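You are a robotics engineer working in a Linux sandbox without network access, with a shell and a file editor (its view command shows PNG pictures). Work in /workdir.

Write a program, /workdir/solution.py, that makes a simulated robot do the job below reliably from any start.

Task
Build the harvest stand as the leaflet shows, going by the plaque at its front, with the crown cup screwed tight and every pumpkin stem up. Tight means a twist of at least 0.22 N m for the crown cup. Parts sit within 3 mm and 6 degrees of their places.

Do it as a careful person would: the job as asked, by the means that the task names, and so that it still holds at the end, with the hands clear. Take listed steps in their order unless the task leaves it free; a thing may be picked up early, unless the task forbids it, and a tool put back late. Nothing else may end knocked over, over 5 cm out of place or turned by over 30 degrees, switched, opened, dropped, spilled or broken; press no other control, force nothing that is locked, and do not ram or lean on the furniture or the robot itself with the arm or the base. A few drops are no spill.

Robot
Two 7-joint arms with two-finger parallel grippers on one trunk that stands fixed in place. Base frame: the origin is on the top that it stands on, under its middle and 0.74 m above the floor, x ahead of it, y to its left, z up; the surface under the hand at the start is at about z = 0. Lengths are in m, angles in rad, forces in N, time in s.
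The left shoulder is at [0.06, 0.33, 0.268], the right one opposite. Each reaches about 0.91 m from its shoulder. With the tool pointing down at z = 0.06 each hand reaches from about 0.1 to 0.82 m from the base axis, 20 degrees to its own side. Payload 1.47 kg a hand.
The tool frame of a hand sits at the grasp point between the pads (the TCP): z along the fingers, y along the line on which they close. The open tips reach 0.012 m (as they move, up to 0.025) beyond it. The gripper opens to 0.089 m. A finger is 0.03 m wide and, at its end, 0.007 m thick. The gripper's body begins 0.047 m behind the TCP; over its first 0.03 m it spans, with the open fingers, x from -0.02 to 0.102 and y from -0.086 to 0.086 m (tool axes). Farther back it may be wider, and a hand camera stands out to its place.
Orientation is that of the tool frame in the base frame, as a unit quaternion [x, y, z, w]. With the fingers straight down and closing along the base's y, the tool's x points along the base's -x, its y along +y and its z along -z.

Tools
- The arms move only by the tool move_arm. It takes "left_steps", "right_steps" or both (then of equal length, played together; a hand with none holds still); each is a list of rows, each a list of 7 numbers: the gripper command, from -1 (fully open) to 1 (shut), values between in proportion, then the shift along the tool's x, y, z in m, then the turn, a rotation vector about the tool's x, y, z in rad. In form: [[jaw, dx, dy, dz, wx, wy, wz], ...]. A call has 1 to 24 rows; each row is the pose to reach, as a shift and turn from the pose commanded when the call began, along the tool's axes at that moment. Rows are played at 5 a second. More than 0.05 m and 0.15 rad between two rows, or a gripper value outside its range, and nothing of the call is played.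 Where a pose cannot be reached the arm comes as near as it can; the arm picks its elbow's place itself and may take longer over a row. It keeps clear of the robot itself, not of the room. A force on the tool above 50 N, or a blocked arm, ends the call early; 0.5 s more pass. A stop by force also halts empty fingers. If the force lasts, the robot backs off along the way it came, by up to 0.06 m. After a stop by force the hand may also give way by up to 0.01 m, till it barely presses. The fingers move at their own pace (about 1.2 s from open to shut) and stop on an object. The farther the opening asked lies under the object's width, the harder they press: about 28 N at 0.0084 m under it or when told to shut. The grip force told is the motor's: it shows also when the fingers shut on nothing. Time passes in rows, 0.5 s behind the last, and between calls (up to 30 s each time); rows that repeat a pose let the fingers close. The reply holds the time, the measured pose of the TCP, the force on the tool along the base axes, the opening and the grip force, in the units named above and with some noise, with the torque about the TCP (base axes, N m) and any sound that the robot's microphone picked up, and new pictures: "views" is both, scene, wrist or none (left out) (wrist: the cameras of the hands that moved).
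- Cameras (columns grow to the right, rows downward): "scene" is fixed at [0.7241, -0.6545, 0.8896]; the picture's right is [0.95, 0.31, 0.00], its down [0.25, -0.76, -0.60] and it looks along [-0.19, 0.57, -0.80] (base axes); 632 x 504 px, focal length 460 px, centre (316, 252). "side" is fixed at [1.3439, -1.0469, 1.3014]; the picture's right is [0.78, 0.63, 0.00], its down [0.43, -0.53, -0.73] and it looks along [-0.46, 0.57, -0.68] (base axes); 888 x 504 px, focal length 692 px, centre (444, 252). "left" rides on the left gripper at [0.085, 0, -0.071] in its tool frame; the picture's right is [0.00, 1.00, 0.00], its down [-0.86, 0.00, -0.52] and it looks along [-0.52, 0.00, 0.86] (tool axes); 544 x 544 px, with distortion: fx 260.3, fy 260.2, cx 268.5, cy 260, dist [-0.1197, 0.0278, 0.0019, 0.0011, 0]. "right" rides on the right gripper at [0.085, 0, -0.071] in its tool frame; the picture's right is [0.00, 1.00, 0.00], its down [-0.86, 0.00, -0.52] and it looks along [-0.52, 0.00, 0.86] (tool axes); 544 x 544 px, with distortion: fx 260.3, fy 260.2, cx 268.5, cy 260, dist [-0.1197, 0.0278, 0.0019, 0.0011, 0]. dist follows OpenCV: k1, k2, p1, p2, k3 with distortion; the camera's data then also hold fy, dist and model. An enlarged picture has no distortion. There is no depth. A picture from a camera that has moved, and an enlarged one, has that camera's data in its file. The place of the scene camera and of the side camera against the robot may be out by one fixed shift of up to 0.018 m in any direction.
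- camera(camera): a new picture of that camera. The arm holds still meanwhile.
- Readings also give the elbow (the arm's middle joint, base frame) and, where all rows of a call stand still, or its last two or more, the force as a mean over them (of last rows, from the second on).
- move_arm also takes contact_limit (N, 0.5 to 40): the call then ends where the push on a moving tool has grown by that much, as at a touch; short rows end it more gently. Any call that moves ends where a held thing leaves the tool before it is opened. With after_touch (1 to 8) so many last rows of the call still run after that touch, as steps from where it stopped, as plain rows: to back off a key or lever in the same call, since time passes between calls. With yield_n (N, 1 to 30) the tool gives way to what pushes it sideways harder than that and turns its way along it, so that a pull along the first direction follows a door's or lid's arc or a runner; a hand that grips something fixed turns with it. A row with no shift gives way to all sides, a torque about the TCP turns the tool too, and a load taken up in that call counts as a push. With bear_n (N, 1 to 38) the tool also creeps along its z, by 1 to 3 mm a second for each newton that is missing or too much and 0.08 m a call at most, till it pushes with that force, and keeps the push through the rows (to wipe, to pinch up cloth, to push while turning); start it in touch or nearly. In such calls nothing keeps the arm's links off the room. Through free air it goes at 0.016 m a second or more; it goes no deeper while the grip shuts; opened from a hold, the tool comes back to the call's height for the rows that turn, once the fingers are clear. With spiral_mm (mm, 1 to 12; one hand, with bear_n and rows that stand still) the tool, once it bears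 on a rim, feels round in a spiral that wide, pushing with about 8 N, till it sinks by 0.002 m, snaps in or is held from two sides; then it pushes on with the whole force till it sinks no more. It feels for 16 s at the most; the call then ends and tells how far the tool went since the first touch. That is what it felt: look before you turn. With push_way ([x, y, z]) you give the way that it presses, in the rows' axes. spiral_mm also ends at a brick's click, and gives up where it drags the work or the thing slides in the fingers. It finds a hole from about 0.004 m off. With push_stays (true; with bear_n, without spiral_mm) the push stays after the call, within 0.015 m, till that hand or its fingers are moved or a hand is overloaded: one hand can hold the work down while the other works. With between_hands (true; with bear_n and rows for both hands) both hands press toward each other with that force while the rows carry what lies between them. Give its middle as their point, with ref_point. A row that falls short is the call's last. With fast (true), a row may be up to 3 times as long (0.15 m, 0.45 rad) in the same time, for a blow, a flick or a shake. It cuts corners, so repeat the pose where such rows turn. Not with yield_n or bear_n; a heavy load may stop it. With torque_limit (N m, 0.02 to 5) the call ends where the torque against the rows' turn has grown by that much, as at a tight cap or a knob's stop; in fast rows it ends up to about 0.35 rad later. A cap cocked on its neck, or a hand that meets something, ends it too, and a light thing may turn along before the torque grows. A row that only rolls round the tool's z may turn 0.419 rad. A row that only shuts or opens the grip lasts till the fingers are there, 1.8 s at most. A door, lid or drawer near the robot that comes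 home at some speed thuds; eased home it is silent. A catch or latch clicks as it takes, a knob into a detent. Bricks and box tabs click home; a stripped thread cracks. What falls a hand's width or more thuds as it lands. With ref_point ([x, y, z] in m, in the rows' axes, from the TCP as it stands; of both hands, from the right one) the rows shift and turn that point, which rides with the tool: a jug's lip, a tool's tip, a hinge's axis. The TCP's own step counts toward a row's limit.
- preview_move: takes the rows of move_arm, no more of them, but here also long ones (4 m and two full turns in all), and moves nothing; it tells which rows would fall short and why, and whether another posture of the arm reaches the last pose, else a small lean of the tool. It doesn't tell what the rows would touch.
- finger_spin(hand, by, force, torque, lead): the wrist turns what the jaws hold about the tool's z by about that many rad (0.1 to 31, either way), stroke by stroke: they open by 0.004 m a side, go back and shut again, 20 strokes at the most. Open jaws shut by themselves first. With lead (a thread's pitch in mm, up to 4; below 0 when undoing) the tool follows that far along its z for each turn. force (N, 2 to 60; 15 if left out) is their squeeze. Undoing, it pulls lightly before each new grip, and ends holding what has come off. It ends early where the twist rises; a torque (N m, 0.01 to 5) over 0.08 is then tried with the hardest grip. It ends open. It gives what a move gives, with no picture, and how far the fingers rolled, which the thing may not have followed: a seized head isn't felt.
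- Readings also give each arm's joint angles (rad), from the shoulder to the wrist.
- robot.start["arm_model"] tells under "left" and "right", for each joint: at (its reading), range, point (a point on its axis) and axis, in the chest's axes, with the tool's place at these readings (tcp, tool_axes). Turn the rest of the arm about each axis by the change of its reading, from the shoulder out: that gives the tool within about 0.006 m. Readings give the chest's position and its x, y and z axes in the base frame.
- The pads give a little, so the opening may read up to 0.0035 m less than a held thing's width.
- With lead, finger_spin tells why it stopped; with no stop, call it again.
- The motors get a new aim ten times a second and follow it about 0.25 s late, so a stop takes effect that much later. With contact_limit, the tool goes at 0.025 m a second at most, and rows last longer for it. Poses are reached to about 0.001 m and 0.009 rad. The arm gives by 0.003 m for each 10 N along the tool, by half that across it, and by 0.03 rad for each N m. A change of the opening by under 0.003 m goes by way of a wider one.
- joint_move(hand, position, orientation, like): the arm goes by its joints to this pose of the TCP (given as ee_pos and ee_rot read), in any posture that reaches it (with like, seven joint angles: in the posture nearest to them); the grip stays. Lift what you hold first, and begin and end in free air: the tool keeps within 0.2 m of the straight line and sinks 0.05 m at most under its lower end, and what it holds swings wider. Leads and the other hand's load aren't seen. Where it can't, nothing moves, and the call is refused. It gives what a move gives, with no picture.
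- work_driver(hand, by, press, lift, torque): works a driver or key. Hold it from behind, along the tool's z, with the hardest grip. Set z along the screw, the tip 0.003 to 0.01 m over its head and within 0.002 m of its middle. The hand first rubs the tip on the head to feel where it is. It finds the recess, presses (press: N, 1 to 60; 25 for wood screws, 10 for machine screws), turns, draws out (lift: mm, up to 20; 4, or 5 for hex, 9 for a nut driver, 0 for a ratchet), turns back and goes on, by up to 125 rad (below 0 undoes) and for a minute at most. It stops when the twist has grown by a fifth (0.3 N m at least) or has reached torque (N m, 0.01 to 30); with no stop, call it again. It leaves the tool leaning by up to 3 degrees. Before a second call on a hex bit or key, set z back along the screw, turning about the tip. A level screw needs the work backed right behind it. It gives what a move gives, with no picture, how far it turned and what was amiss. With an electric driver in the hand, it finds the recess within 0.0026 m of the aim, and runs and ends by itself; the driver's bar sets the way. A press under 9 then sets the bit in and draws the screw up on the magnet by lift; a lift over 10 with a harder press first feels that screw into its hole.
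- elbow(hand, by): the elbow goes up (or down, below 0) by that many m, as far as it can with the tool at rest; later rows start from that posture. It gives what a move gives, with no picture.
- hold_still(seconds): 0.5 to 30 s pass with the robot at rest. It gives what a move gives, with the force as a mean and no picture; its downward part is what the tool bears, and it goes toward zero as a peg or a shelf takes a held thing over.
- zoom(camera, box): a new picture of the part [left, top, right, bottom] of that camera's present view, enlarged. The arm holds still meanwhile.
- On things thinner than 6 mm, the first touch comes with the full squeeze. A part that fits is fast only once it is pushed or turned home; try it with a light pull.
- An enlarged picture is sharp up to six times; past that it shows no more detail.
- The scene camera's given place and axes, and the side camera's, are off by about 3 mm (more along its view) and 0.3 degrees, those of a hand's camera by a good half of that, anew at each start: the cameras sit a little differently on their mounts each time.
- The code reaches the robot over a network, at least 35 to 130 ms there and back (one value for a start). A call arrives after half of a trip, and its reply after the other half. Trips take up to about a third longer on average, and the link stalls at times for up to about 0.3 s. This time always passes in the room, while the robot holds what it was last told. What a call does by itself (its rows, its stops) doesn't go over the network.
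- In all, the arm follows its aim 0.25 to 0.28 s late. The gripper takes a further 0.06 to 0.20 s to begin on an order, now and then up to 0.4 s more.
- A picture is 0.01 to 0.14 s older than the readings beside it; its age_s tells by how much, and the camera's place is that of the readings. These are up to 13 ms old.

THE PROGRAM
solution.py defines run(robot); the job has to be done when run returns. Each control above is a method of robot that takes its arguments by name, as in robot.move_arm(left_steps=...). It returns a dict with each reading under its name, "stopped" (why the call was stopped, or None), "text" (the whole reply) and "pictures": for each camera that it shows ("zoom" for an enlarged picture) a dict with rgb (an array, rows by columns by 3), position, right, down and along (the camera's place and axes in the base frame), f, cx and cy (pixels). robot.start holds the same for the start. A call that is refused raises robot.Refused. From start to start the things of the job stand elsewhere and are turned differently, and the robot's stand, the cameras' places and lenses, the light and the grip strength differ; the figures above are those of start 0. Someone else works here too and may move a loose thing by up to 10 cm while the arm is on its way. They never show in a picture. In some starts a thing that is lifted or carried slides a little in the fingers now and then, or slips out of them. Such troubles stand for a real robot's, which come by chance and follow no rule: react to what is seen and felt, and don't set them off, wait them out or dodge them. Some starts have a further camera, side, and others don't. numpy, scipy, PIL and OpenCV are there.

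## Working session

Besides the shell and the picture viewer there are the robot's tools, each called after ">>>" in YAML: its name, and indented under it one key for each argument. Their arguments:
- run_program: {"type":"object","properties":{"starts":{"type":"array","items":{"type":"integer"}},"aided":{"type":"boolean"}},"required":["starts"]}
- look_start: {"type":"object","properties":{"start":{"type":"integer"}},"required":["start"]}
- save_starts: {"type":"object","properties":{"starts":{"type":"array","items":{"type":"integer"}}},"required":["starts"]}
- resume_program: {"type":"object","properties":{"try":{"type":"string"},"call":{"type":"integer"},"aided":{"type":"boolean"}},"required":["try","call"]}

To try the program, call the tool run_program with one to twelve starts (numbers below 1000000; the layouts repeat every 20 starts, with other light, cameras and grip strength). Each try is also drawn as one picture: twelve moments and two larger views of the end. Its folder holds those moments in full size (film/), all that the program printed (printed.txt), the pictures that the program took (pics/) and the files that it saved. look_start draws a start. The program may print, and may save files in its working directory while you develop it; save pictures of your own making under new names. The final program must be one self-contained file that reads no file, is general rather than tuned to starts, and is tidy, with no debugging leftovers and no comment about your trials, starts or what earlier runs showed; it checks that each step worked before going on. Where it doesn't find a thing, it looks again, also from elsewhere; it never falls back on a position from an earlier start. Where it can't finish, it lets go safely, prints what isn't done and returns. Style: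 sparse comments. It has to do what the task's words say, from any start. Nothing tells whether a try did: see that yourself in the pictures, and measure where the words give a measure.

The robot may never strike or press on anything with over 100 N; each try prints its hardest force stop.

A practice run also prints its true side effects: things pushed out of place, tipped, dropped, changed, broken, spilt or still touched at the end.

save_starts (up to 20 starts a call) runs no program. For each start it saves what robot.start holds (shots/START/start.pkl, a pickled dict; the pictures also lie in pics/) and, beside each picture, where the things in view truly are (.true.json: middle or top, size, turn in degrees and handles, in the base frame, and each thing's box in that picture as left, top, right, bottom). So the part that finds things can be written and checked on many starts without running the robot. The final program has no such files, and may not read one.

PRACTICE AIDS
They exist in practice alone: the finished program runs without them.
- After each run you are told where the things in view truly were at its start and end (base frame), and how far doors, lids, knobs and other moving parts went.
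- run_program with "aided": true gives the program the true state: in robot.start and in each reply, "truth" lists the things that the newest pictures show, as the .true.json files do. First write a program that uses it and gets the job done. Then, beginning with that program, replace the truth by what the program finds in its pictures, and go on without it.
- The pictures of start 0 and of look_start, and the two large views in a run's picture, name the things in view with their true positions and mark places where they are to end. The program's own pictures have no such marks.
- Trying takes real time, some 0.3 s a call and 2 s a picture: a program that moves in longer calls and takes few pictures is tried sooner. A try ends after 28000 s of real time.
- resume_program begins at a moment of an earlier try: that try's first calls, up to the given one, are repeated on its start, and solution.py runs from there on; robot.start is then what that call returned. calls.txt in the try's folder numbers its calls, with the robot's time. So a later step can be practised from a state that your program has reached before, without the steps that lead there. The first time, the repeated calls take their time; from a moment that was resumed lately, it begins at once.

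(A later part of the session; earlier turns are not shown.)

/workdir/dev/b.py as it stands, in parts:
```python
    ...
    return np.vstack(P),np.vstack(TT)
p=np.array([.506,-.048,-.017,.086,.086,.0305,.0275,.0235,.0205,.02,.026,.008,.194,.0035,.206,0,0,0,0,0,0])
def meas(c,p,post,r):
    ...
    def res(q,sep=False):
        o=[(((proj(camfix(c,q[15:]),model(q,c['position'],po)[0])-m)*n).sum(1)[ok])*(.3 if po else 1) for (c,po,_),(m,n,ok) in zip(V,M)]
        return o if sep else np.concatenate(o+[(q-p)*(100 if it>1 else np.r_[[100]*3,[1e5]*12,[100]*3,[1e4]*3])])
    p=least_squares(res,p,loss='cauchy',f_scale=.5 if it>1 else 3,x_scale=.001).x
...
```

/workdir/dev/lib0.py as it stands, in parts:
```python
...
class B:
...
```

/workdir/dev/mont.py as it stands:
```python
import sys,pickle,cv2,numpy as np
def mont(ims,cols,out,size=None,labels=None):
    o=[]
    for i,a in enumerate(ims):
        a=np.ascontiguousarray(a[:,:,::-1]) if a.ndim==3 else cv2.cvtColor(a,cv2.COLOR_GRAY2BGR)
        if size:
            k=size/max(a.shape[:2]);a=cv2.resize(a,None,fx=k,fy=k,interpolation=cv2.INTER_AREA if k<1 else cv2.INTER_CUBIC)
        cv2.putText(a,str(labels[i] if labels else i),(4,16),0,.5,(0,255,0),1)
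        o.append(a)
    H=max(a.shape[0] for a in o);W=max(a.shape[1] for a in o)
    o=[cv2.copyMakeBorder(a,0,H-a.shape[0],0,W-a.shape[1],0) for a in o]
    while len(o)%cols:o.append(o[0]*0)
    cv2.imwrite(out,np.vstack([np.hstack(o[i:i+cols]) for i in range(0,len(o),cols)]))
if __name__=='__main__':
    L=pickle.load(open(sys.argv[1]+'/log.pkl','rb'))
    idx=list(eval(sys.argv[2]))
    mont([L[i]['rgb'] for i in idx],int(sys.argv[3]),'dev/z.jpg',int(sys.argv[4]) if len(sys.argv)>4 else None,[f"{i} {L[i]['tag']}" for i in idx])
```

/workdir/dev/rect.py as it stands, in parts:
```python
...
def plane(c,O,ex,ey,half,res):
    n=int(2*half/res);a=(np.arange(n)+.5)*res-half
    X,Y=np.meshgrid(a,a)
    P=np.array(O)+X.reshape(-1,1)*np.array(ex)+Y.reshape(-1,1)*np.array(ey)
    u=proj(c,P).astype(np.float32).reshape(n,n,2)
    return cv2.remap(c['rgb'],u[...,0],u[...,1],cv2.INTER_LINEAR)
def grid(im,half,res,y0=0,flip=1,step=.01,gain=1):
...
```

View /workdir/dev/z.jpg

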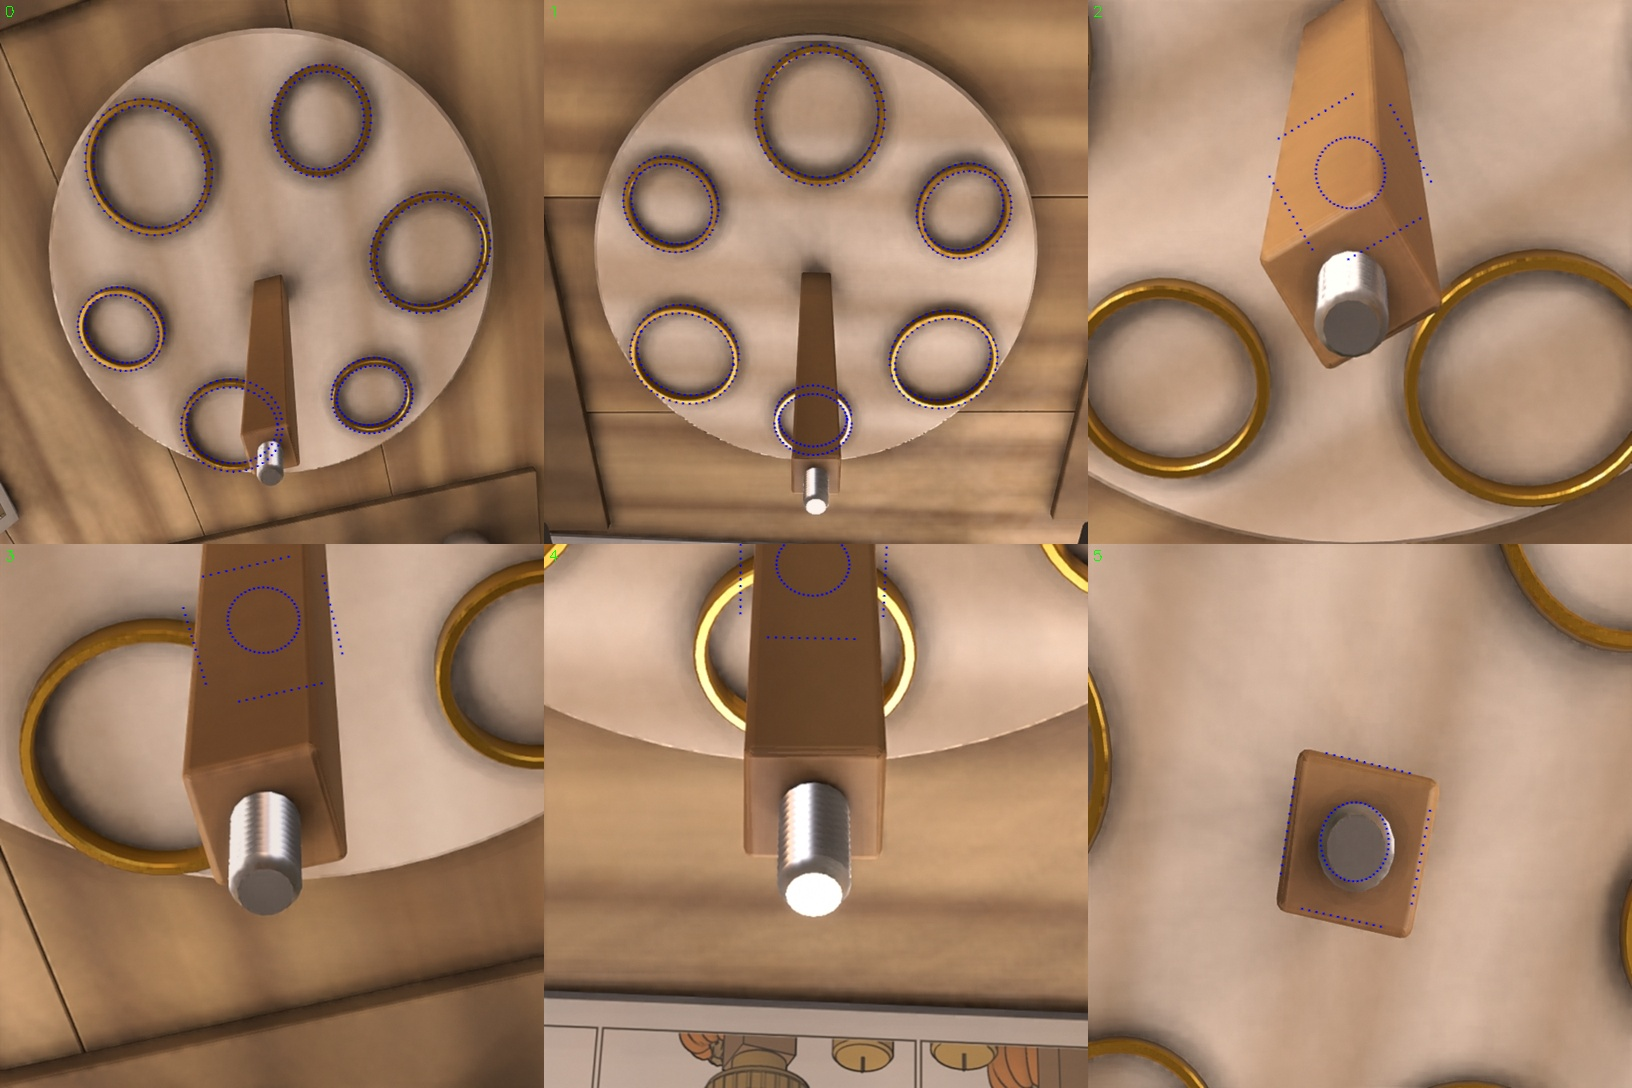

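```bash
cd /workdir; sed -i 's/np.concatenate(o+\[(q-p)/np.concatenate(o+[[(q[9]-.02)*1e3]*3000,(q-p)/; s/.194,.0035/.194,.003/' dev/b.py; python3 dev/b.py | tail -2; python3 - <<'E'
import sys;sys.path.insert(0,'dev')
from rect import *
def tri(obs):
    A=0;b=0
    for c,u in obs:
        d=c['along']+c['right']*(u[0]-c['cx'])/c['f']+c['down']*(u[1]-c['cy'])/c['f'];d/=np.linalg.norm(d)
        M=np.eye(3)-np.outer(d,d);A=A+M;b=b+M@c['position']
    return np.linalg.solve(A,b)
ims=[]
for i in (1,17,10):
    s=pickle.load(open(f'shots/{i}/start.pkl','rb'))['pictures']
    for c in ('scene','side'):
        ims.append(grid(plane(s[c],[.3,0,0],[0,1,0],[1,0,0],.6,.002),.6,.002,.3,1,step=.1))
mont(ims[::2]+ims[1::2],3,'dev/z.jpg')
E
```

```text
[0.25, 0.25, 0.25, 0.25, 0.3, 0.41, 0.29, 0.07]
{'x': 506.37, 'y': -48.93, 'yaw': -23.83, 'R1': 85.03, 'R2': 85.04, 'bo': 30.21, 'bi': 27.66, 'so': 23.21, 'si': 20.66, 'z0': 20.0, 'z1': 25.62, 'pw': 7.67, 'pz': 192.5, 'sr': 3.01, 'sz': 201.38} [ 0.38 -3.79  2.61  1.28  1.94 -0.52]
```

View /workdir/dev/z.jpg

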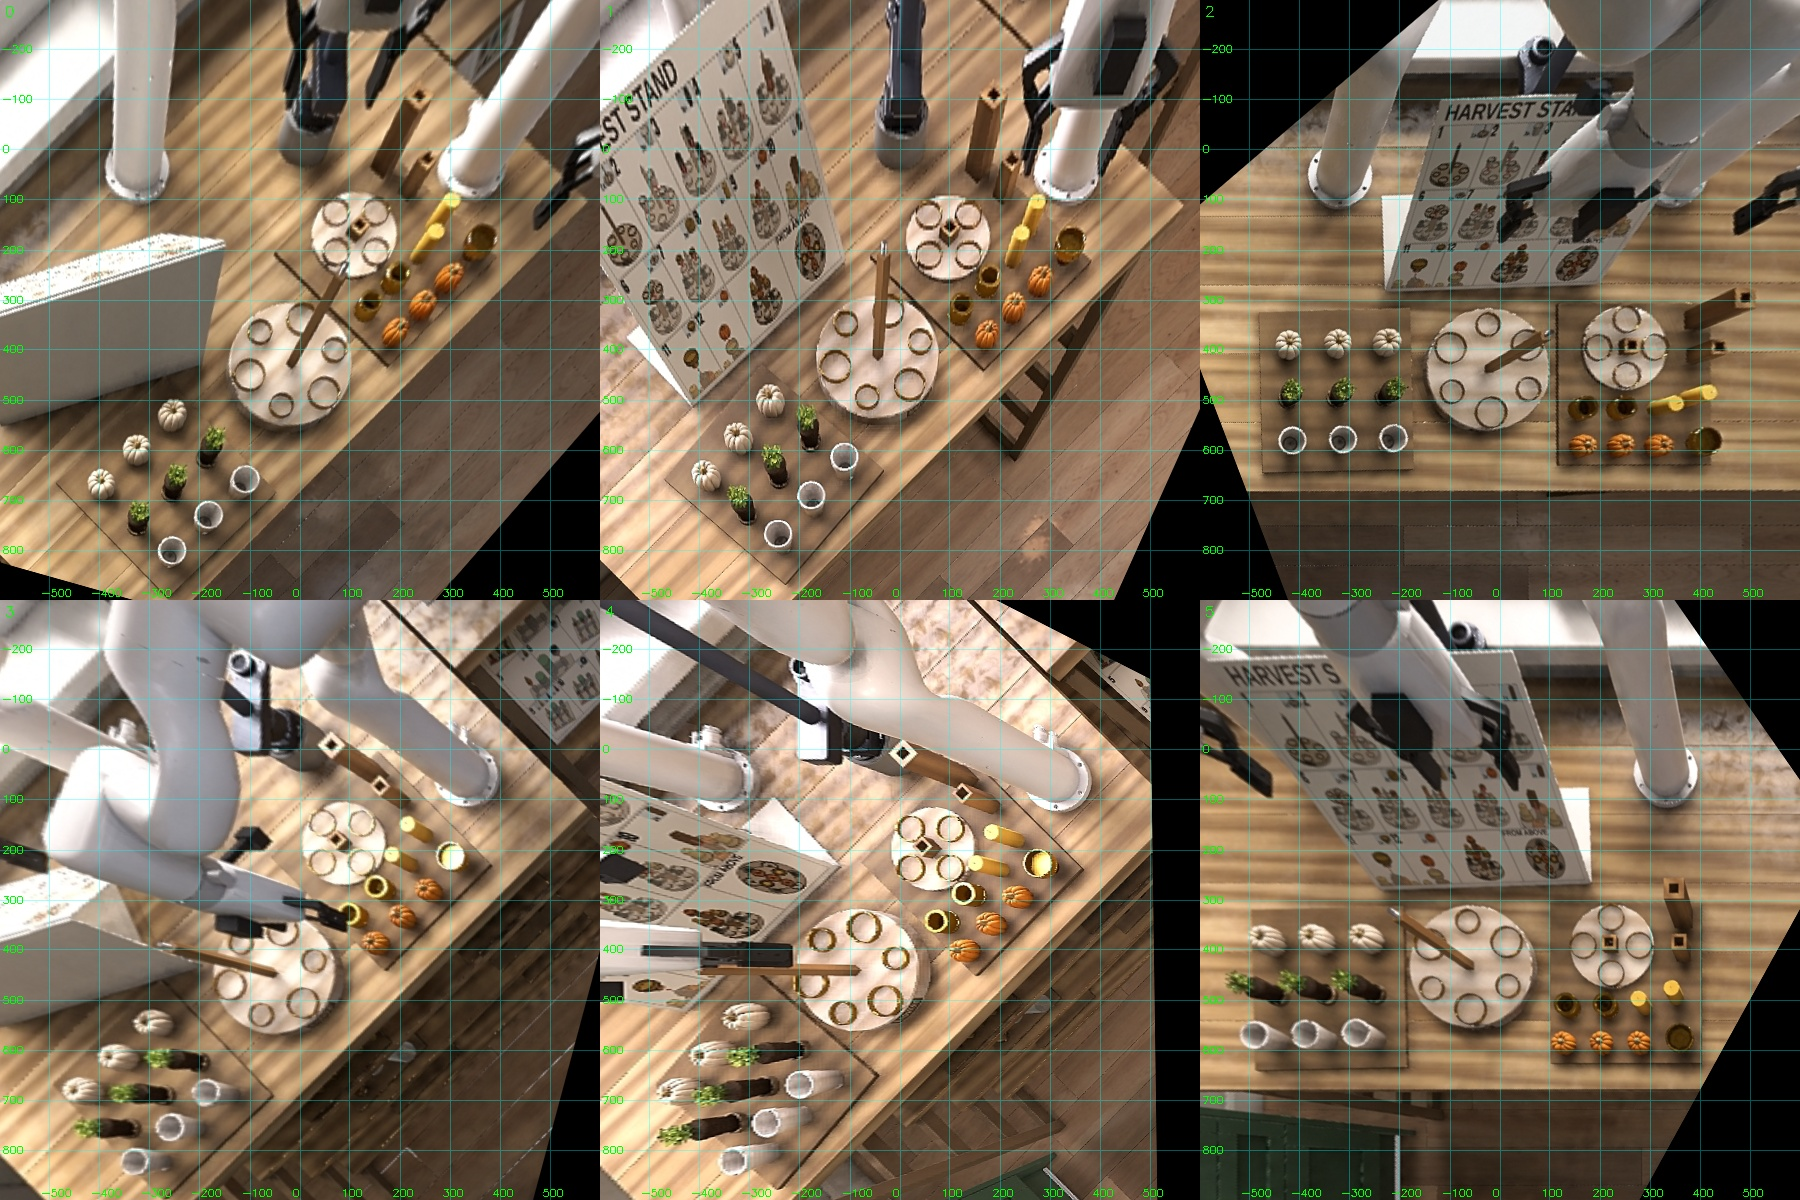

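```bash
cd /workdir; df -h . | tail -1; mkdir -p src; cat > src/1_geom.py <<'E'
"""Builds the harvest stand of the leaflet, working from the hand cameras."""
from dataclasses import dataclass

import cv2
import numpy as np
from scipy.ndimage import gaussian_filter1d
from scipy.spatial.transform import Rotation

PI = np.pi
UP = np.array([0.0, 0.0, 1.0])


# ---------------------------------------------------------------- geometry

def pose(position, rotvec=(0, 0, 0)):
    T = np.eye(4)
    T[:3, :3] = cv2.Rodrigues(np.array(rotvec, float))[0]
    T[:3, 3] = position
    return T


def upright(x, y, z, yaw=0.0):
    return pose([x, y, z], [0, 0, yaw])


def hand_pose(position, yaw, tilt=0.0):
    """Fingers down, camera towards yaw; a positive tilt leans the wrist away from the camera."""
    return pose(position, [0, 0, yaw]) @ np.diag([1.0, -1, -1, 1]) @ pose([0, 0, 0], [0, tilt, 0])


def hand_angles(T):
    return np.arctan2(T[0, 1], -T[1, 1]), np.arctan2(T[2, 0], -T[2, 2])


def raised(T, dz):
    return pose([0, 0, dz]) @ T


def apply(T, points):
    return np.asarray(points) @ T[:3, :3].T + T[:3, 3]


def inverse(T):
    return np.linalg.inv(T)


def yaw_of(T):
    return np.arctan2(T[1, 0], T[0, 0])


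def turn_of(T):
    return Rotation.from_matrix(T[:3, :3]).as_rotvec()


def wrap(angle, period=2 * PI):
    return (angle + period / 2) % period - period / 2


def heading(angle):
    return np.stack([np.cos(angle), np.sin(angle), 0 * angle], -1)


def norm(v):
    return np.linalg.norm(v, axis=-1)


def unit(v):
    return v / np.maximum(norm(v), 1e-12)[..., None]


def circle(r, z, n=48):
    return r * heading(np.arange(n) * 2 * PI / n) + z * UP


def square(half, z):
    return np.array([[half, half, z], [-half, half, z], [-half, -half, z], [half, -half, z]])


def lathe(*profile):
    return np.vstack([circle(r, z) for r, z in profile])


def prism(half, z0, z1):
    return np.vstack([square(half, z0), square(half, z1)])


def between(A, B, n):
    """n poses leading from A (left out) to B."""
    turn = turn_of(inverse(A) @ B)
    return [pose(s * (B[:3, 3] - A[:3, 3])) @ A @ pose([0, 0, 0], s * turn)
            for s in np.arange(1, n + 1) / n]


E
cat > src/2_kit.py <<'E'
# ---------------------------------------------------------------- the kit

MAT_TOP = 0.008
BASE_TOP = 0.024
BASE_RADIUS = 0.119
POST_HALF, POST_TOP = 0.008, 0.192
STUD_RADIUS, STUD_TOP = 0.004, 0.206
DECK_THICKNESS = 0.006
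RING_HEIGHT, RING_WALL = 0.0056, 0.0026


@dataclass(frozen=True, eq=False)
class Kind:
    """A part's shape, in a frame at the middle of its foot."""
    name: str
    radius: float
    height: float
    solids: tuple = ()   # convex pieces, as vertices
    rims: tuple = ()     # closed edges that show from above
    rings: tuple = ()    # brass rings: bearing, distance, mean radius, foot height
    width: float = 0.0   # between the pads
    pinch: float = 0.0   # height at which the pads hold it
    tilts: tuple = (0.0,)
    is_square: bool = False


BASE = Kind("stand base", BASE_RADIUS, BASE_TOP,
            solids=(prism(POST_HALF, BASE_TOP, POST_TOP),
                    lathe((STUD_RADIUS, POST_TOP), (STUD_RADIUS, STUD_TOP - 0.001), (0.003, STUD_TOP))),
            rings=tuple((k * PI / 3, 0.085, 0.02195 if k % 2 else 0.02895, BASE_TOP) for k in range(6)))


E
cat > src/3_view.py <<'E'
# ---------------------------------------------------------------- pictures

class View:
    """One picture with its camera; mount is the measured error of the camera's seat."""

    def __init__(self, picture, mount=None, tool=None, gap=0.0):
        self.rgb = picture["rgb"]
        self.focal = np.array([picture["f"], picture.get("fy", picture["f"])])
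        self.centre = np.array([picture["cx"], picture["cy"]])
        self.dist = picture.get("dist")
        axes = np.array([picture["right"], picture["down"], picture["along"]]).T
        self.nominal = pose(picture["position"], Rotation.from_matrix(axes).as_rotvec())
        self.mount = np.eye(4) if mount is None else mount
        self.tool, self.gap = tool, gap

    @property
    def frame(self):
        return self.nominal @ self.mount

    @property
    def eye(self):
        return self.frame[:3, 3]

    def project(self, points, frame=None):
        p = apply(inverse(self.frame if frame is None else frame), points)
        depth = np.maximum(p[..., 2], 1e-3)
        x, y = np.clip(p[..., 0] / depth, -4, 4), np.clip(p[..., 1] / depth, -4, 4)
        if self.dist is not None:
            k1, k2, p1, p2, k3 = self.dist
            r = x * x + y * y
            gain = 1 + r * (k1 + r * (k2 + r * k3))
            x, y = (x * gain + 2 * p1 * x * y + p2 * (r + 2 * x * x),
                    y * gain + p1 * (r + 2 * y * y) + 2 * p2 * x * y)
        return np.stack([x, y], -1) * self.focal + self.centre

    def scale(self, point):
        """Pixels per metre near a point."""
        return self.focal[0] / max(apply(inverse(self.frame), point)[2], 0.03)

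    def sample(self, pixels, image=None):
        image = self.rgb.astype(np.float32) if image is None else image
        flat = pixels.reshape(-1, 2).astype(np.float32)
        rows = np.pad(flat, ((0, -len(flat) % 1024 + 1024), (0, 0))).reshape(-1, 1024, 2)
        values = cv2.remap(image, rows, None, cv2.INTER_LINEAR, borderMode=cv2.BORDER_REPLICATE)
        values = values.reshape((-1,) + image.shape[2:])[:len(flat)]
        return values.reshape(pixels.shape[:-1] + image.shape[2:])

    def shows(self, points):
        """Which points lie in the picture and not behind the hand that took it."""
        points = np.asarray(points)
        pixels = self.project(points)
        seen = np.all((pixels > 3) & (pixels < np.array(self.rgb.shape[1::-1]) - 4), -1)
        if self.tool is not None:
            to_tool = inverse(self.tool)
            eye = apply(to_tool, self.eye)
            rays = apply(to_tool, points) - eye + 1e-9
            for low, high in gripper_boxes(self.gap):
                a, b = (low - eye) / rays, (high - eye) / rays
                enter, leave = np.minimum(a, b).max(-1), np.maximum(a, b).min(-1)
                seen &= (enter > leave) | (enter > 1) | (leave < 0)
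        return seen


def finger_reach(gap):
    return np.sqrt(0.055 ** 2 - (min(gap, 0.089) / 2 - 0.009) ** 2) - 0.0295


def gripper_boxes(gap):
    """Fingers, knuckles and body as boxes (low and high corner) in the tool frame."""
    half, tip = gap / 2, finger_reach(gap)
    finger = [([-0.016, half, tip - 0.05], [0.016, half + 0.008, tip]),
              ([-0.010, half, tip - 0.05], [0.010, half + 0.014, tip - 0.011]),
              ([-0.015, half, -0.047], [0.015, half + 0.022, tip - 0.04]),
              ([-0.008, half, -0.075], [0.008, 0.060 + 0.6 * half, tip - 0.056])]
    boxes = [np.sort(np.array(box) * [1, side, 1], 0) for box in finger for side in (1, -1)]
    return boxes + [np.array([[-0.023, -0.052, -0.07], [0.023, 0.052, -0.047]])]


def yellowness(rgb):
    return (rgb[..., 1] - rgb[..., 2]) / (rgb[..., 1] + 10)


def ground_grid(centre, reach, step, z):
    offsets = np.arange(-round(reach / step), round(reach / step) + 1) * step
    x, y = np.meshgrid(centre[0] + offsets, centre[1] + offsets)
    return np.stack([x, y, np.full_like(x, z)], -1)


def find_rings(view, kind, centre, reach, z):
    """Best upright pose for a plate with brass rings near centre, and how clearly they show."""
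    step = 0.002 if reach > 0.2 else 0.001
    margin = round(kind.radius / step)
    grid = ground_grid(centre, reach + margin * step, step, z + kind.rings[0][3] + RING_HEIGHT / 2)
    flat = np.clip(yellowness(view.sample(view.project(grid))), -0.1, 0.6)
    seen = view.shows(grid)
    size = len(grid) - 2 * margin

    def shifted(image, offset):
        move = np.float32([[1, 0, -offset[0] / step], [0, 1, -offset[1] / step]])
        return cv2.warpAffine(image, move, image.shape[::-1], borderMode=cv2.BORDER_REPLICATE)

    ridges = {radius: 0 for _, _, radius, _ in kind.rings}
    for way in circle(1, 0, 24):
        ridge = flat - np.maximum(shifted(flat, 0.006 * way), shifted(flat, -0.006 * way))
        ridge = np.clip(ridge, -0.15, 0.15) * seen
        for radius in ridges:
            ridges[radius] += shifted(ridge, radius * way) / (24 * 0.15 * len(kind.rings))
    best = (-1.0, None)
    for yaw in np.arange(0, PI / 2 if kind.is_square else 2 * PI / 3, 0.02):
        total = 0
        for bearing, distance, radius, _ in kind.rings:
            col, row = margin + np.round(distance / step * heading(yaw + bearing)[:2]).astype(int)
            total = total + ridges[radius][row:row + size, col:col + size]
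        row, col = np.unravel_index(total.argmax(), total.shape)
        if total[row, col] > best[0]:
            best = (float(total[row, col]), upright(*grid[row + margin, col + margin], yaw))
    return best


def resample(loop, spacing):
    """Evenly spaced points and tangents along a closed polygon."""
    sides = np.roll(loop, -1, 0) - loop
    ends = np.cumsum(norm(sides))
    at = np.arange(spacing / 2, ends[-1], spacing)
    k = np.searchsorted(ends, at)
    tangents = unit(sides[k])
    return loop[k] + sides[k] - (ends[k] - at)[:, None] * tangents, tangents


def outline(view, kind, T, spacing=0.0015):
    """Visible edges of a part: points in its own frame, outward picture normals, and which are brass rings."""
    eye = apply(inverse(T), view.eye)
    curves, hulls = [], []
    for solid in kind.solids:
        pixels = view.project(apply(T, solid)).astype(np.float32)
        order = cv2.convexHull(pixels, returnPoints=False)[:, 0]
        hulls.append(pixels[order])
        curves.append(resample(solid[order], spacing))
    for k, (points, tangents) in enumerate(curves):
        pixels = view.project(apply(T, points))
        keep = np.ones(len(points), bool)
        for hull in hulls[:k] + hulls[k + 1:]:
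            keep &= np.array([cv2.pointPolygonTest(hull, tuple(p), False) < 0 for p in pixels], bool)
        curves[k] = (points[keep], tangents[keep])
    curves += [resample(rim, spacing) for rim in kind.rims if eye[2] > rim[0, 2]]
    plain = sum(len(points) for points, _ in curves)
    for bearing, distance, radius, foot in kind.rings:
        for side in (1, -1):
            ways = circle(1, 0)
            points = distance * heading(bearing) + (radius + side * RING_WALL / 2) * ways
            wall_hidden = side * np.sum((eye - points) * ways, 1) < 0
            points[:, 2] = foot + RING_HEIGHT * wall_hidden
            curves.append((points, side * np.cross(ways, UP)))
    points, tangents = (np.vstack(c) for c in zip(*curves))
    along = unit(view.project(apply(T, points + 1e-4 * tangents)) - view.project(apply(T, points)))
    seen = view.shows(apply(T, points))
    return points[seen], (along[:, ::-1] * [1, -1])[seen], (np.arange(len(points)) >= plain)[seen]


OPPONENT = np.array([[0.35, 0.45, 0.2], [1.5, -1.5, 0], [0, 1.5, -1.5]], np.float32).T


def nearest_edges(view, pixels, normals, brass, reach):
    """Distance along each normal to the likeliest edge, and a weight for it."""
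    steps = np.arange(-np.ceil(reach) - 2, np.ceil(reach) + 2.1, 0.5)
    colours = view.sample(pixels[:, None] + steps[:, None] * normals[:, None])
    slope = gaussian_filter1d(colours @ OPPONENT, 2, axis=1, order=1)
    strength = norm(slope) / (colours.mean((1, 2))[:, None] + 30)
    strength[brass] = -gaussian_filter1d(yellowness(colours[brass]), 2, axis=1, order=1)
    before, peak, after = strength[:, :-2], strength[:, 1:-1], strength[:, 2:]
    merit = np.sqrt(np.maximum(peak, 0)) * np.exp(-0.5 * (steps[1:-1] / reach) ** 2)
    merit *= (peak > before) & (peak >= after)
    k = np.arange(len(pixels)), merit.argmax(1)
    nudge = 0.25 * (after[k] - before[k]) / np.maximum(2 * peak[k] - before[k] - after[k], 1e-9)
    weight = np.clip((peak[k] - 0.004) / 0.012, 0, 1) * (merit[k] > 0)
    return steps[1:-1][k[1]] + np.clip(nudge, -0.25, 0.25), weight


def fit(views, kind, T, freedoms, reaches=(0.003, 0.002, 0.001, 0.001), mount_spread=None):
    """Pulls a part's outline onto the pictures' edges.

    freedoms are rows of shift and turn in the part's frame, each as long as its likely error.
    With mount_spread the camera's seat is fitted as well. Gives the pose and the share of the outline that matches.
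    """
    freedoms = np.array(freedoms, float)
    n = len(freedoms)
    x = np.zeros(n if mount_spread is None else n + 6)

    def part_at(x):
        twist = x[:n] @ freedoms
        return T @ pose(twist[:3], twist[3:])

    def mount_at(x, view):
        return view.mount if mount_spread is None else pose(*(x[n:] * mount_spread).reshape(2, 3))

    def pixels_at(x, view, points):
        return view.project(apply(part_at(x), points), view.nominal @ mount_at(x, view))

    match = 0.0
    for reach in reaches:
        rows = []
        for view in views:
            points, normals, brass = outline(view, kind, part_at(x))
            if len(points) < 10:
                return T, 0.0
            pixels = pixels_at(x, view, points)
            window = max(reach * view.scale(apply(part_at(x), points.mean(0))), 2.0)
            offset, weight = nearest_edges(view, pixels, normals, brass, window)
            slopes = [np.sum((pixels_at(x + d, view, points) - pixels) * normals, 1) / 0.01
                      for d in 0.01 * np.eye(len(x))]
            rows.append((np.array(slopes).T * 3 / window, offset * 3 / window, weight))
        J, offset, weight = (np.concatenate(r) for r in zip(*rows))
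        step = np.zeros(len(x))
        for _ in range(8):
            w = 0.3 * weight / (1 + (offset - J @ step) ** 2)
            step = np.linalg.solve((J.T * w) @ J + np.eye(len(x)), (J.T * w) @ offset - x)
        x = x + step
        match = float(np.mean(weight * (np.abs(offset - J @ step) < 1.5)))
        for view in views:
            view.mount = mount_at(x, view)
    return part_at(x), match


def on_table(kind):
    freedoms = np.diag([0.01, 0.01, 0, 0, 0, 0.2])
    return freedoms[[0, 1, 5] if kind.is_square or kind.rings else [0, 1]]


E
cat > src/4_arm.py <<'E'
# ---------------------------------------------------------------- the arms

OPEN = 0.089
HIGH = 0.32


class Trouble(Exception):
    """A step that did not work."""


class Arm:
    def __init__(self, robot, readings, name):
        self.robot, self.readings, self.name = robot, readings, name
        self.side = 1 if name == "left" else -1
        joints = robot.start["arm_model"][name]
        self.shoulder = np.add(robot.start["chest position"], joints["point"][0])
        self.opening = OPEN
        self.mount = np.eye(4)
        self.lens = View(robot.start["pictures"][name], None, self.tool, self.gap)
        self.camera = inverse(self.tool) @ self.lens.nominal

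    def read(self, what):
        return np.array(self.readings[f"{self.name}_{what}"])

    @property
    def tool(self):
        return pose(self.read("ee_pos"), Rotation.from_quat(self.read("ee_rot")).as_rotvec())

    @property
    def gap(self):
        return float(self.read("finger_gap"))

    def call(self, control, **arguments):
        reply = getattr(self.robot, control)(**arguments)
        self.readings.update(reply)
        return reply

    def look(self, points=None):
        """A picture of the hand camera, enlarged on the given points if there are any."""
        if points is not None:
            pixels = self.lens.project(points, self.tool @ self.camera @ self.mount)
            size = np.array(self.lens.rgb.shape[1::-1])
            half = max(np.ptp(pixels, axis=0).max() / 2, size.max() / 12)
            if half < 0.45 * size.min():
                middle = np.clip((pixels.min(0) + pixels.max(0)) / 2, half, size - half)
                reply = self.call("zoom", camera=self.name, box=np.r_[middle - half, middle + half].tolist())
                return View(reply["pictures"]["zoom"], self.mount, self.tool, self.gap)
        reply = self.call("camera", camera=self.name)
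        return View(reply["pictures"][self.name], self.mount, self.tool, self.gap)

    def rows(self, poses):
        jaw = float(np.clip(1 - 2 * self.opening / OPEN, -1, 1))
        steps = [inverse(self.tool) @ T for T in poses]
        return {f"{self.name}_steps": [[jaw] + T[:3, 3].tolist() + turn_of(T).tolist() for T in steps]}

    def play(self, poses, **options):
        """Moves through the poses; gives the reason if that was cut short."""
        while poses:
            rows, last = [], self.tool
            while poses and len(rows) < 24:
                step = inverse(last) @ poses[0]
                n = int(max(norm(step[:3, 3]) / 0.048, norm(turn_of(step)) / 0.14)) + 1
                last = between(last, poses[0], n)[0]
                if norm(turn_of(inverse(self.tool) @ last)) > 1.8:
                    break
                rows.append(last)
                poses = poses[1:] if n == 1 else poses
            stopped = self.call("move_arm", **self.rows(rows), **options)["stopped"]
            if stopped:
                return stopped
        return None

    def bearing(self, position):
        return np.arctan2(position[1] - self.shoulder[1], position[0] - self.shoulder[0])

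    def wrist(self, T):
        """The wrist's centre and its roll for a tool pose, with the elbow up."""
        axis = T[:3, 2]
        flange = T[:3, 3] - 0.247 * axis
        ahead = heading(self.bearing(flange)) - 0.4 * UP
        ahead = unit(ahead - (ahead @ axis) * axis)
        return flange - 0.076 * ahead, np.arctan2(ahead @ T[:3, 1], ahead @ T[:3, 0])

    def strain(self, T):
        """Zero for an easy pose, above one for a pose out of reach."""
        centre, roll = self.wrist(T)
        span = centre - self.shoulder
        return max(0, (norm(span) - 0.59) / 0.048, (0.22 - norm(span[:2])) / 0.06, (abs(roll) - 2.4) / 0.45)

    def crossing(self, A, B, height):
        """Poses from above A to above B at a height, rolling the wrist the way that it can."""
        (yaw0, tilt0), (yaw1, tilt1) = hand_angles(A), hand_angles(B)
        a, b = A[:3, 3] - self.shoulder, B[:3, 3] - self.shoulder
        turn = self.wrist(B)[1] - self.wrist(A)[1] + self.bearing(B[:3, 3]) - self.bearing(A[:3, 3])
        turn += wrap(yaw1 - yaw0 - turn)
        n = int(max(norm(b[:2] - a[:2]) / 0.04, np.hypot(turn, tilt1 - tilt0) / 0.125)) + 1
        nearest = min(norm(a[:2]), norm(b[:2]), 0.34)
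        poses = []
        for s in np.arange(n + 1) / n:
            span = (a + s * (b - a))[:2]
            x, y = self.shoulder[:2] + unit(span) * max(norm(span), nearest)
            poses.append(hand_pose([x, y, height], yaw0 + s * turn, tilt0 + s * (tilt1 - tilt0)))
        return poses

    def travel(self, T, height=HIGH):
        height = max(height, T[2, 3], self.tool[2, 3])
        stopped = self.play(self.crossing(self.tool, T, height) + [T, T])
        if stopped:
            raise Trouble(f"the {self.name} arm was stopped: {stopped}")
        if norm(self.tool[:3, 3] - T[:3, 3]) > 0.01:
            raise Trouble(f"the {self.name} arm fell short")

    def raise_elbow(self):
        T = self.tool
        like = [-self.side * self.bearing(T[:3, 3]), 0, 0, 1.8, 0, 1.3, self.side * self.wrist(T)[1]]
        self.call("joint_move", hand=self.name, position=T[:3, 3].tolist(),
                  orientation=self.read("ee_rot").tolist(), like=[float(q) for q in like])

    def park(self, swing=0.55):
        bearing = self.side * swing
        self.travel(hand_pose(self.shoulder * [1, 1, 0] + 0.38 * heading(bearing) + 0.36 * UP, bearing))


E
cat > dev/hook.py <<'E'


_run=run
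def run(robot):
    import pickle,time,traceback
    log=[]
    def strip(r):
        r=dict(r);r['pictures']={c:{k:v for k,v in p.items() if k!='rgb'} for c,p in r.get('pictures',{}).items()};return r
    class W:
        start=robot.start;Refused=robot.Refused
        def __getattr__(s,n):
            def f(**k):
                try:r=getattr(robot,n)(**k)
                except robot.Refused as e:
                    log.append((n,k,str(e)));raise
                log.append((n,k,strip(r)));return r
            return f
    log.append(('start',{},strip(robot.start)))
    globals()['LOG']=log
    t=time.time();c=time.process_time()
    try:_run(W())
    except Exception: traceback.print_exc(file=__import__('sys').stdout)
    finally:
        pickle.dump(log,open('log.pkl','wb'));print('real %.0f cpu %.0f'%(time.time()-t,time.process_time()-c))
E
cat > dev/load.py <<'E'
import glob,pickle,json,sys,os,time
sys.path.insert(0,'/workdir/dev')
from mont import mont
for _f in sorted(glob.glob('/workdir/src/[0-9]*.py')): exec(compile(open(_f).read(),_f,'exec'))
def start(i): return pickle.load(open(f'/workdir/shots/{i}/start.pkl','rb'))
def truth(i):
    d={}
    for f in glob.glob(f'/workdir/shots/{i%20}/pics/*.true.json'):
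        for t in json.load(open(f))['things']: d[(t['name'],tuple(t['centre']))]=t
    return list(d.values())
def runlog(d): return pickle.load(open(d+'/log.pkl','rb'))
def draw(im,view,kind,T,col=(0,0,255),k=1,r=4):
    p,n,b=outline(view,kind,T)
    for u in view.project(apply(T,p)): cv2.circle(im,tuple(np.round(((u+.5)*k-.5)*8).astype(int)),r,col,-1,cv2.LINE_AA,3)
    return im
E
cat > dev/a.py <<'E'
from load import *
for i in range(20):
    s=start(i);tb=[t for t in truth(i) if t['name']=='stand base'][0];o=f'{i} '
    for c in ('scene','side','left','right'):
        v=Arm(type('R',(),{'start':s}),s,c).lens if c in('left','right') else View(s['pictures'][c])
        t=time.time();sc,T=find_rings(v,BASE,[.45,0],.4,0)
        o+=f"| {c} {sc:.2f} {np.round((T[:2,3]-tb['centre'][:2])*1000).astype(int)} {wrap(np.degrees(yaw_of(T))-tb['yaw']+90,120):.0f} "
    print(o,round(time.time()-t,1))
E
python3 dev/a.py
```

```text
/dev/vda        252G  1.6G   80G   2% /
0 | scene 0.59 [ -5 -11] 0 | side 0.73 [-17  -5] 0 | left 0.79 [-1  3] 0 | right 0.76 [ 1 -1] 0  0.3
1 | scene 0.69 [-10   7] 1 | side 0.55 [-4  7] 1 | left 0.58 [ 4 -5] 1 | right 0.78 [2 1] 1  0.3
2 | scene 0.76 [-7  6] 0 | side 0.89 [-5  2] 0 | left 0.79 [-3  2] 0 | right 0.84 [1 0] 0  0.4
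3 | scene 0.81 [-1  4] 0 | side 0.78 [1 2] 0 | left 0.80 [ 1 -2] 0 | right 0.77 [-1  2] 0  0.4
4 | scene 0.74 [0 1] 0 | side 0.75 [2 5] 0 | left 0.75 [-4 -1] 0 | right 0.85 [ 0 -1] -1  0.4
5 | scene 0.83 [10  3] 0 | side 0.76 [10  9] 0 | left 0.68 [-4 -5] -1 | right 0.85 [-2 -1] 0  0.4
6 | scene 0.65 [-3  0] -1 | side 0.79 [ -3 -10] 0 | left 0.84 [1 0] -1 | right 0.79 [-1 -2] -1  0.3
7 | scene 0.76 [-3 -6] -0 | side 0.73 [ -9 -14] -0 | left 0.78 [ 3 -2] -0 | right 0.69 [-1 -2] -0  0.3
8 | scene 0.86 [-1  0] 0 | side 0.84 [-11  -4] 0 | left 0.85 [1 4] 0 | right 0.85 [-1 -4] 0  0.4
9 | scene 0.87 [ 1 -2] 0 | side 0.49 [5 0] 0 | left 0.78 [-1  2] 0 | right 0.78 [-3  0] 0  0.4
10 | scene 0.74 [-4 10] 0 | side 0.62 [-6  2] 0 | left 0.70 [ 0 -2] 0 | right 0.72 [-2 -2] -1  0.4
11 | scene 0.81 [-4 -4] 0 | side 0.78 [-6 -6] 0 | left 0.78 [ 0 -4] -1 | right 0.85 [ 2 -2] 0  0.4
12 | scene 0.87 [-12   9] -1 | side 0.79 [-2 11] -1 | left 0.76 [ 0 -3] -1 | right 0.87 [-2 -1] -1  0.3
13 | scene 0.81 [ -1 -14] 0 | side 0.83 [ -1 -12] 1 | left 0.74 [1 0] 0 | right 0.85 [-3  2] 0  0.3
14 | scene 0.78 [ 4 10] 0 | side 0.84 [ 8 10] 0 | left 0.67 [-4  0] 0 | right 0.83 [0 0] 0  0.3
15 | scene 0.82 [ 9 -3] 0 | side 0.84 [-5 -5] 0 | left 0.79 [-1  1] 0 | right 0.91 [-1 -1] 0  0.4
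16 | scene 0.69 [-8 -7] 0 | side 0.82 [-8 11] 0 | left 0.71 [-2 -3] 0 | right 0.81 [2 1] 0  0.3
17 | scene 0.84 [-3 -1] 1 | side 0.84 [ 5 -7] 1 | left 0.84 [1 3] 1 | right 0.36 [-1  3] -0  0.3
18 | scene 0.85 [-10   6] 0 | side 0.74 [-10   4] 0 | left 0.76 [ 2 -2] 0 | right 0.82 [ 2 -4] 0  0.3
19 | scene 0.75 [-11   4] 0 | side 0.57 [-11  -4] -1 | left 0.59 [3 0] -1 | right 0.79 [-1  2] -1  0.3
```

```bash
cd /workdir; cat > dev/job0.py <<'E'
MOUNT_SPREAD = np.array([0.003, 0.003, 0.004, 0.004, 0.004, 0.004])
def viewpoint(arm, target, yaw, height, standoff):
    def cost(option):
        turn, extra, tilt = option
        return 3 * arm.strain(place(*option)) + abs(turn) + 5 * abs(extra) + abs(tilt)
    def place(turn, extra, tilt):
        T = hand_pose([target[0], target[1], height] + (standoff + extra) * heading(yaw + turn), yaw + turn, tilt)
        return T @ pose(-arm.camera[:3, 3])
    options = [(turn, extra, tilt) for turn in np.arange(-6, 7) * 0.25 for extra in (-.04,0, 0.05, 0.1, 0.15) for tilt in (0, 0.2, 0.4)]
    return place(*min(options, key=cost))
def run(robot):
    R=dict(robot.start)
    arms=[Arm(robot,R,n) for n in ('left','right')]
    sc,base=max((find_rings(a.lens,BASE,[.45,0],.4,0) for a in arms),key=lambda x:x[0])
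    for a in arms:
        a.play([raised(a.tool,max(0,.34-a.tool[2,3]))]);a.raise_elbow();print(a.read('joint angles'))
    arms[1].park()
    for a in arms:
        views=[]
        for turn,off in ((1.9,.06),(0,.12),(-1.9,.09)):
            T=viewpoint(a,base[:3,3],a.bearing(base[:3,3])-a.side*turn,.38,off)
            a.travel(T);e1=inverse(T)@a.tool
            views.append(a.look(apply(base,np.vstack([circle(.125,.02),circle(.015,.21)]))))
            print(a.read('joint angles'),round(a.side*a.wrist(T)[1],2),np.round(e1[:3,3]*1000,1),np.round(turn_of(e1)*1000,1))
        B,m=fit(views,BASE,base,on_table(BASE),(.006,.004,.003,.002,.001,.001,.001),MOUNT_SPREAD)
        a.mount=views[0].mount
        print('BASE',np.round(B[:2,3]*1000,2),round(np.degrees(yaw_of(B)),2),round(m,2),np.round(a.mount[:3,3]*1000,2),np.round(turn_of(a.mount)*1000,1))
        f=wrap(yaw_of(B),2*PI/3)
        tg=B[:3,3]+.31*heading(f+a.side*PI/2)
        for turn,off in ((-1.,.1),(.3,.1)):
            a.travel(viewpoint(a,tg,f+a.side*turn,.45,off));a.look();a.look(tg+circle(.19,.03))
            print(a.read('joint angles'))
        a.park();print(a.read('joint angles'))
E
cat src/*.py dev/job0.py dev/hook.py > solution.py
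```

```text
(no output)
```

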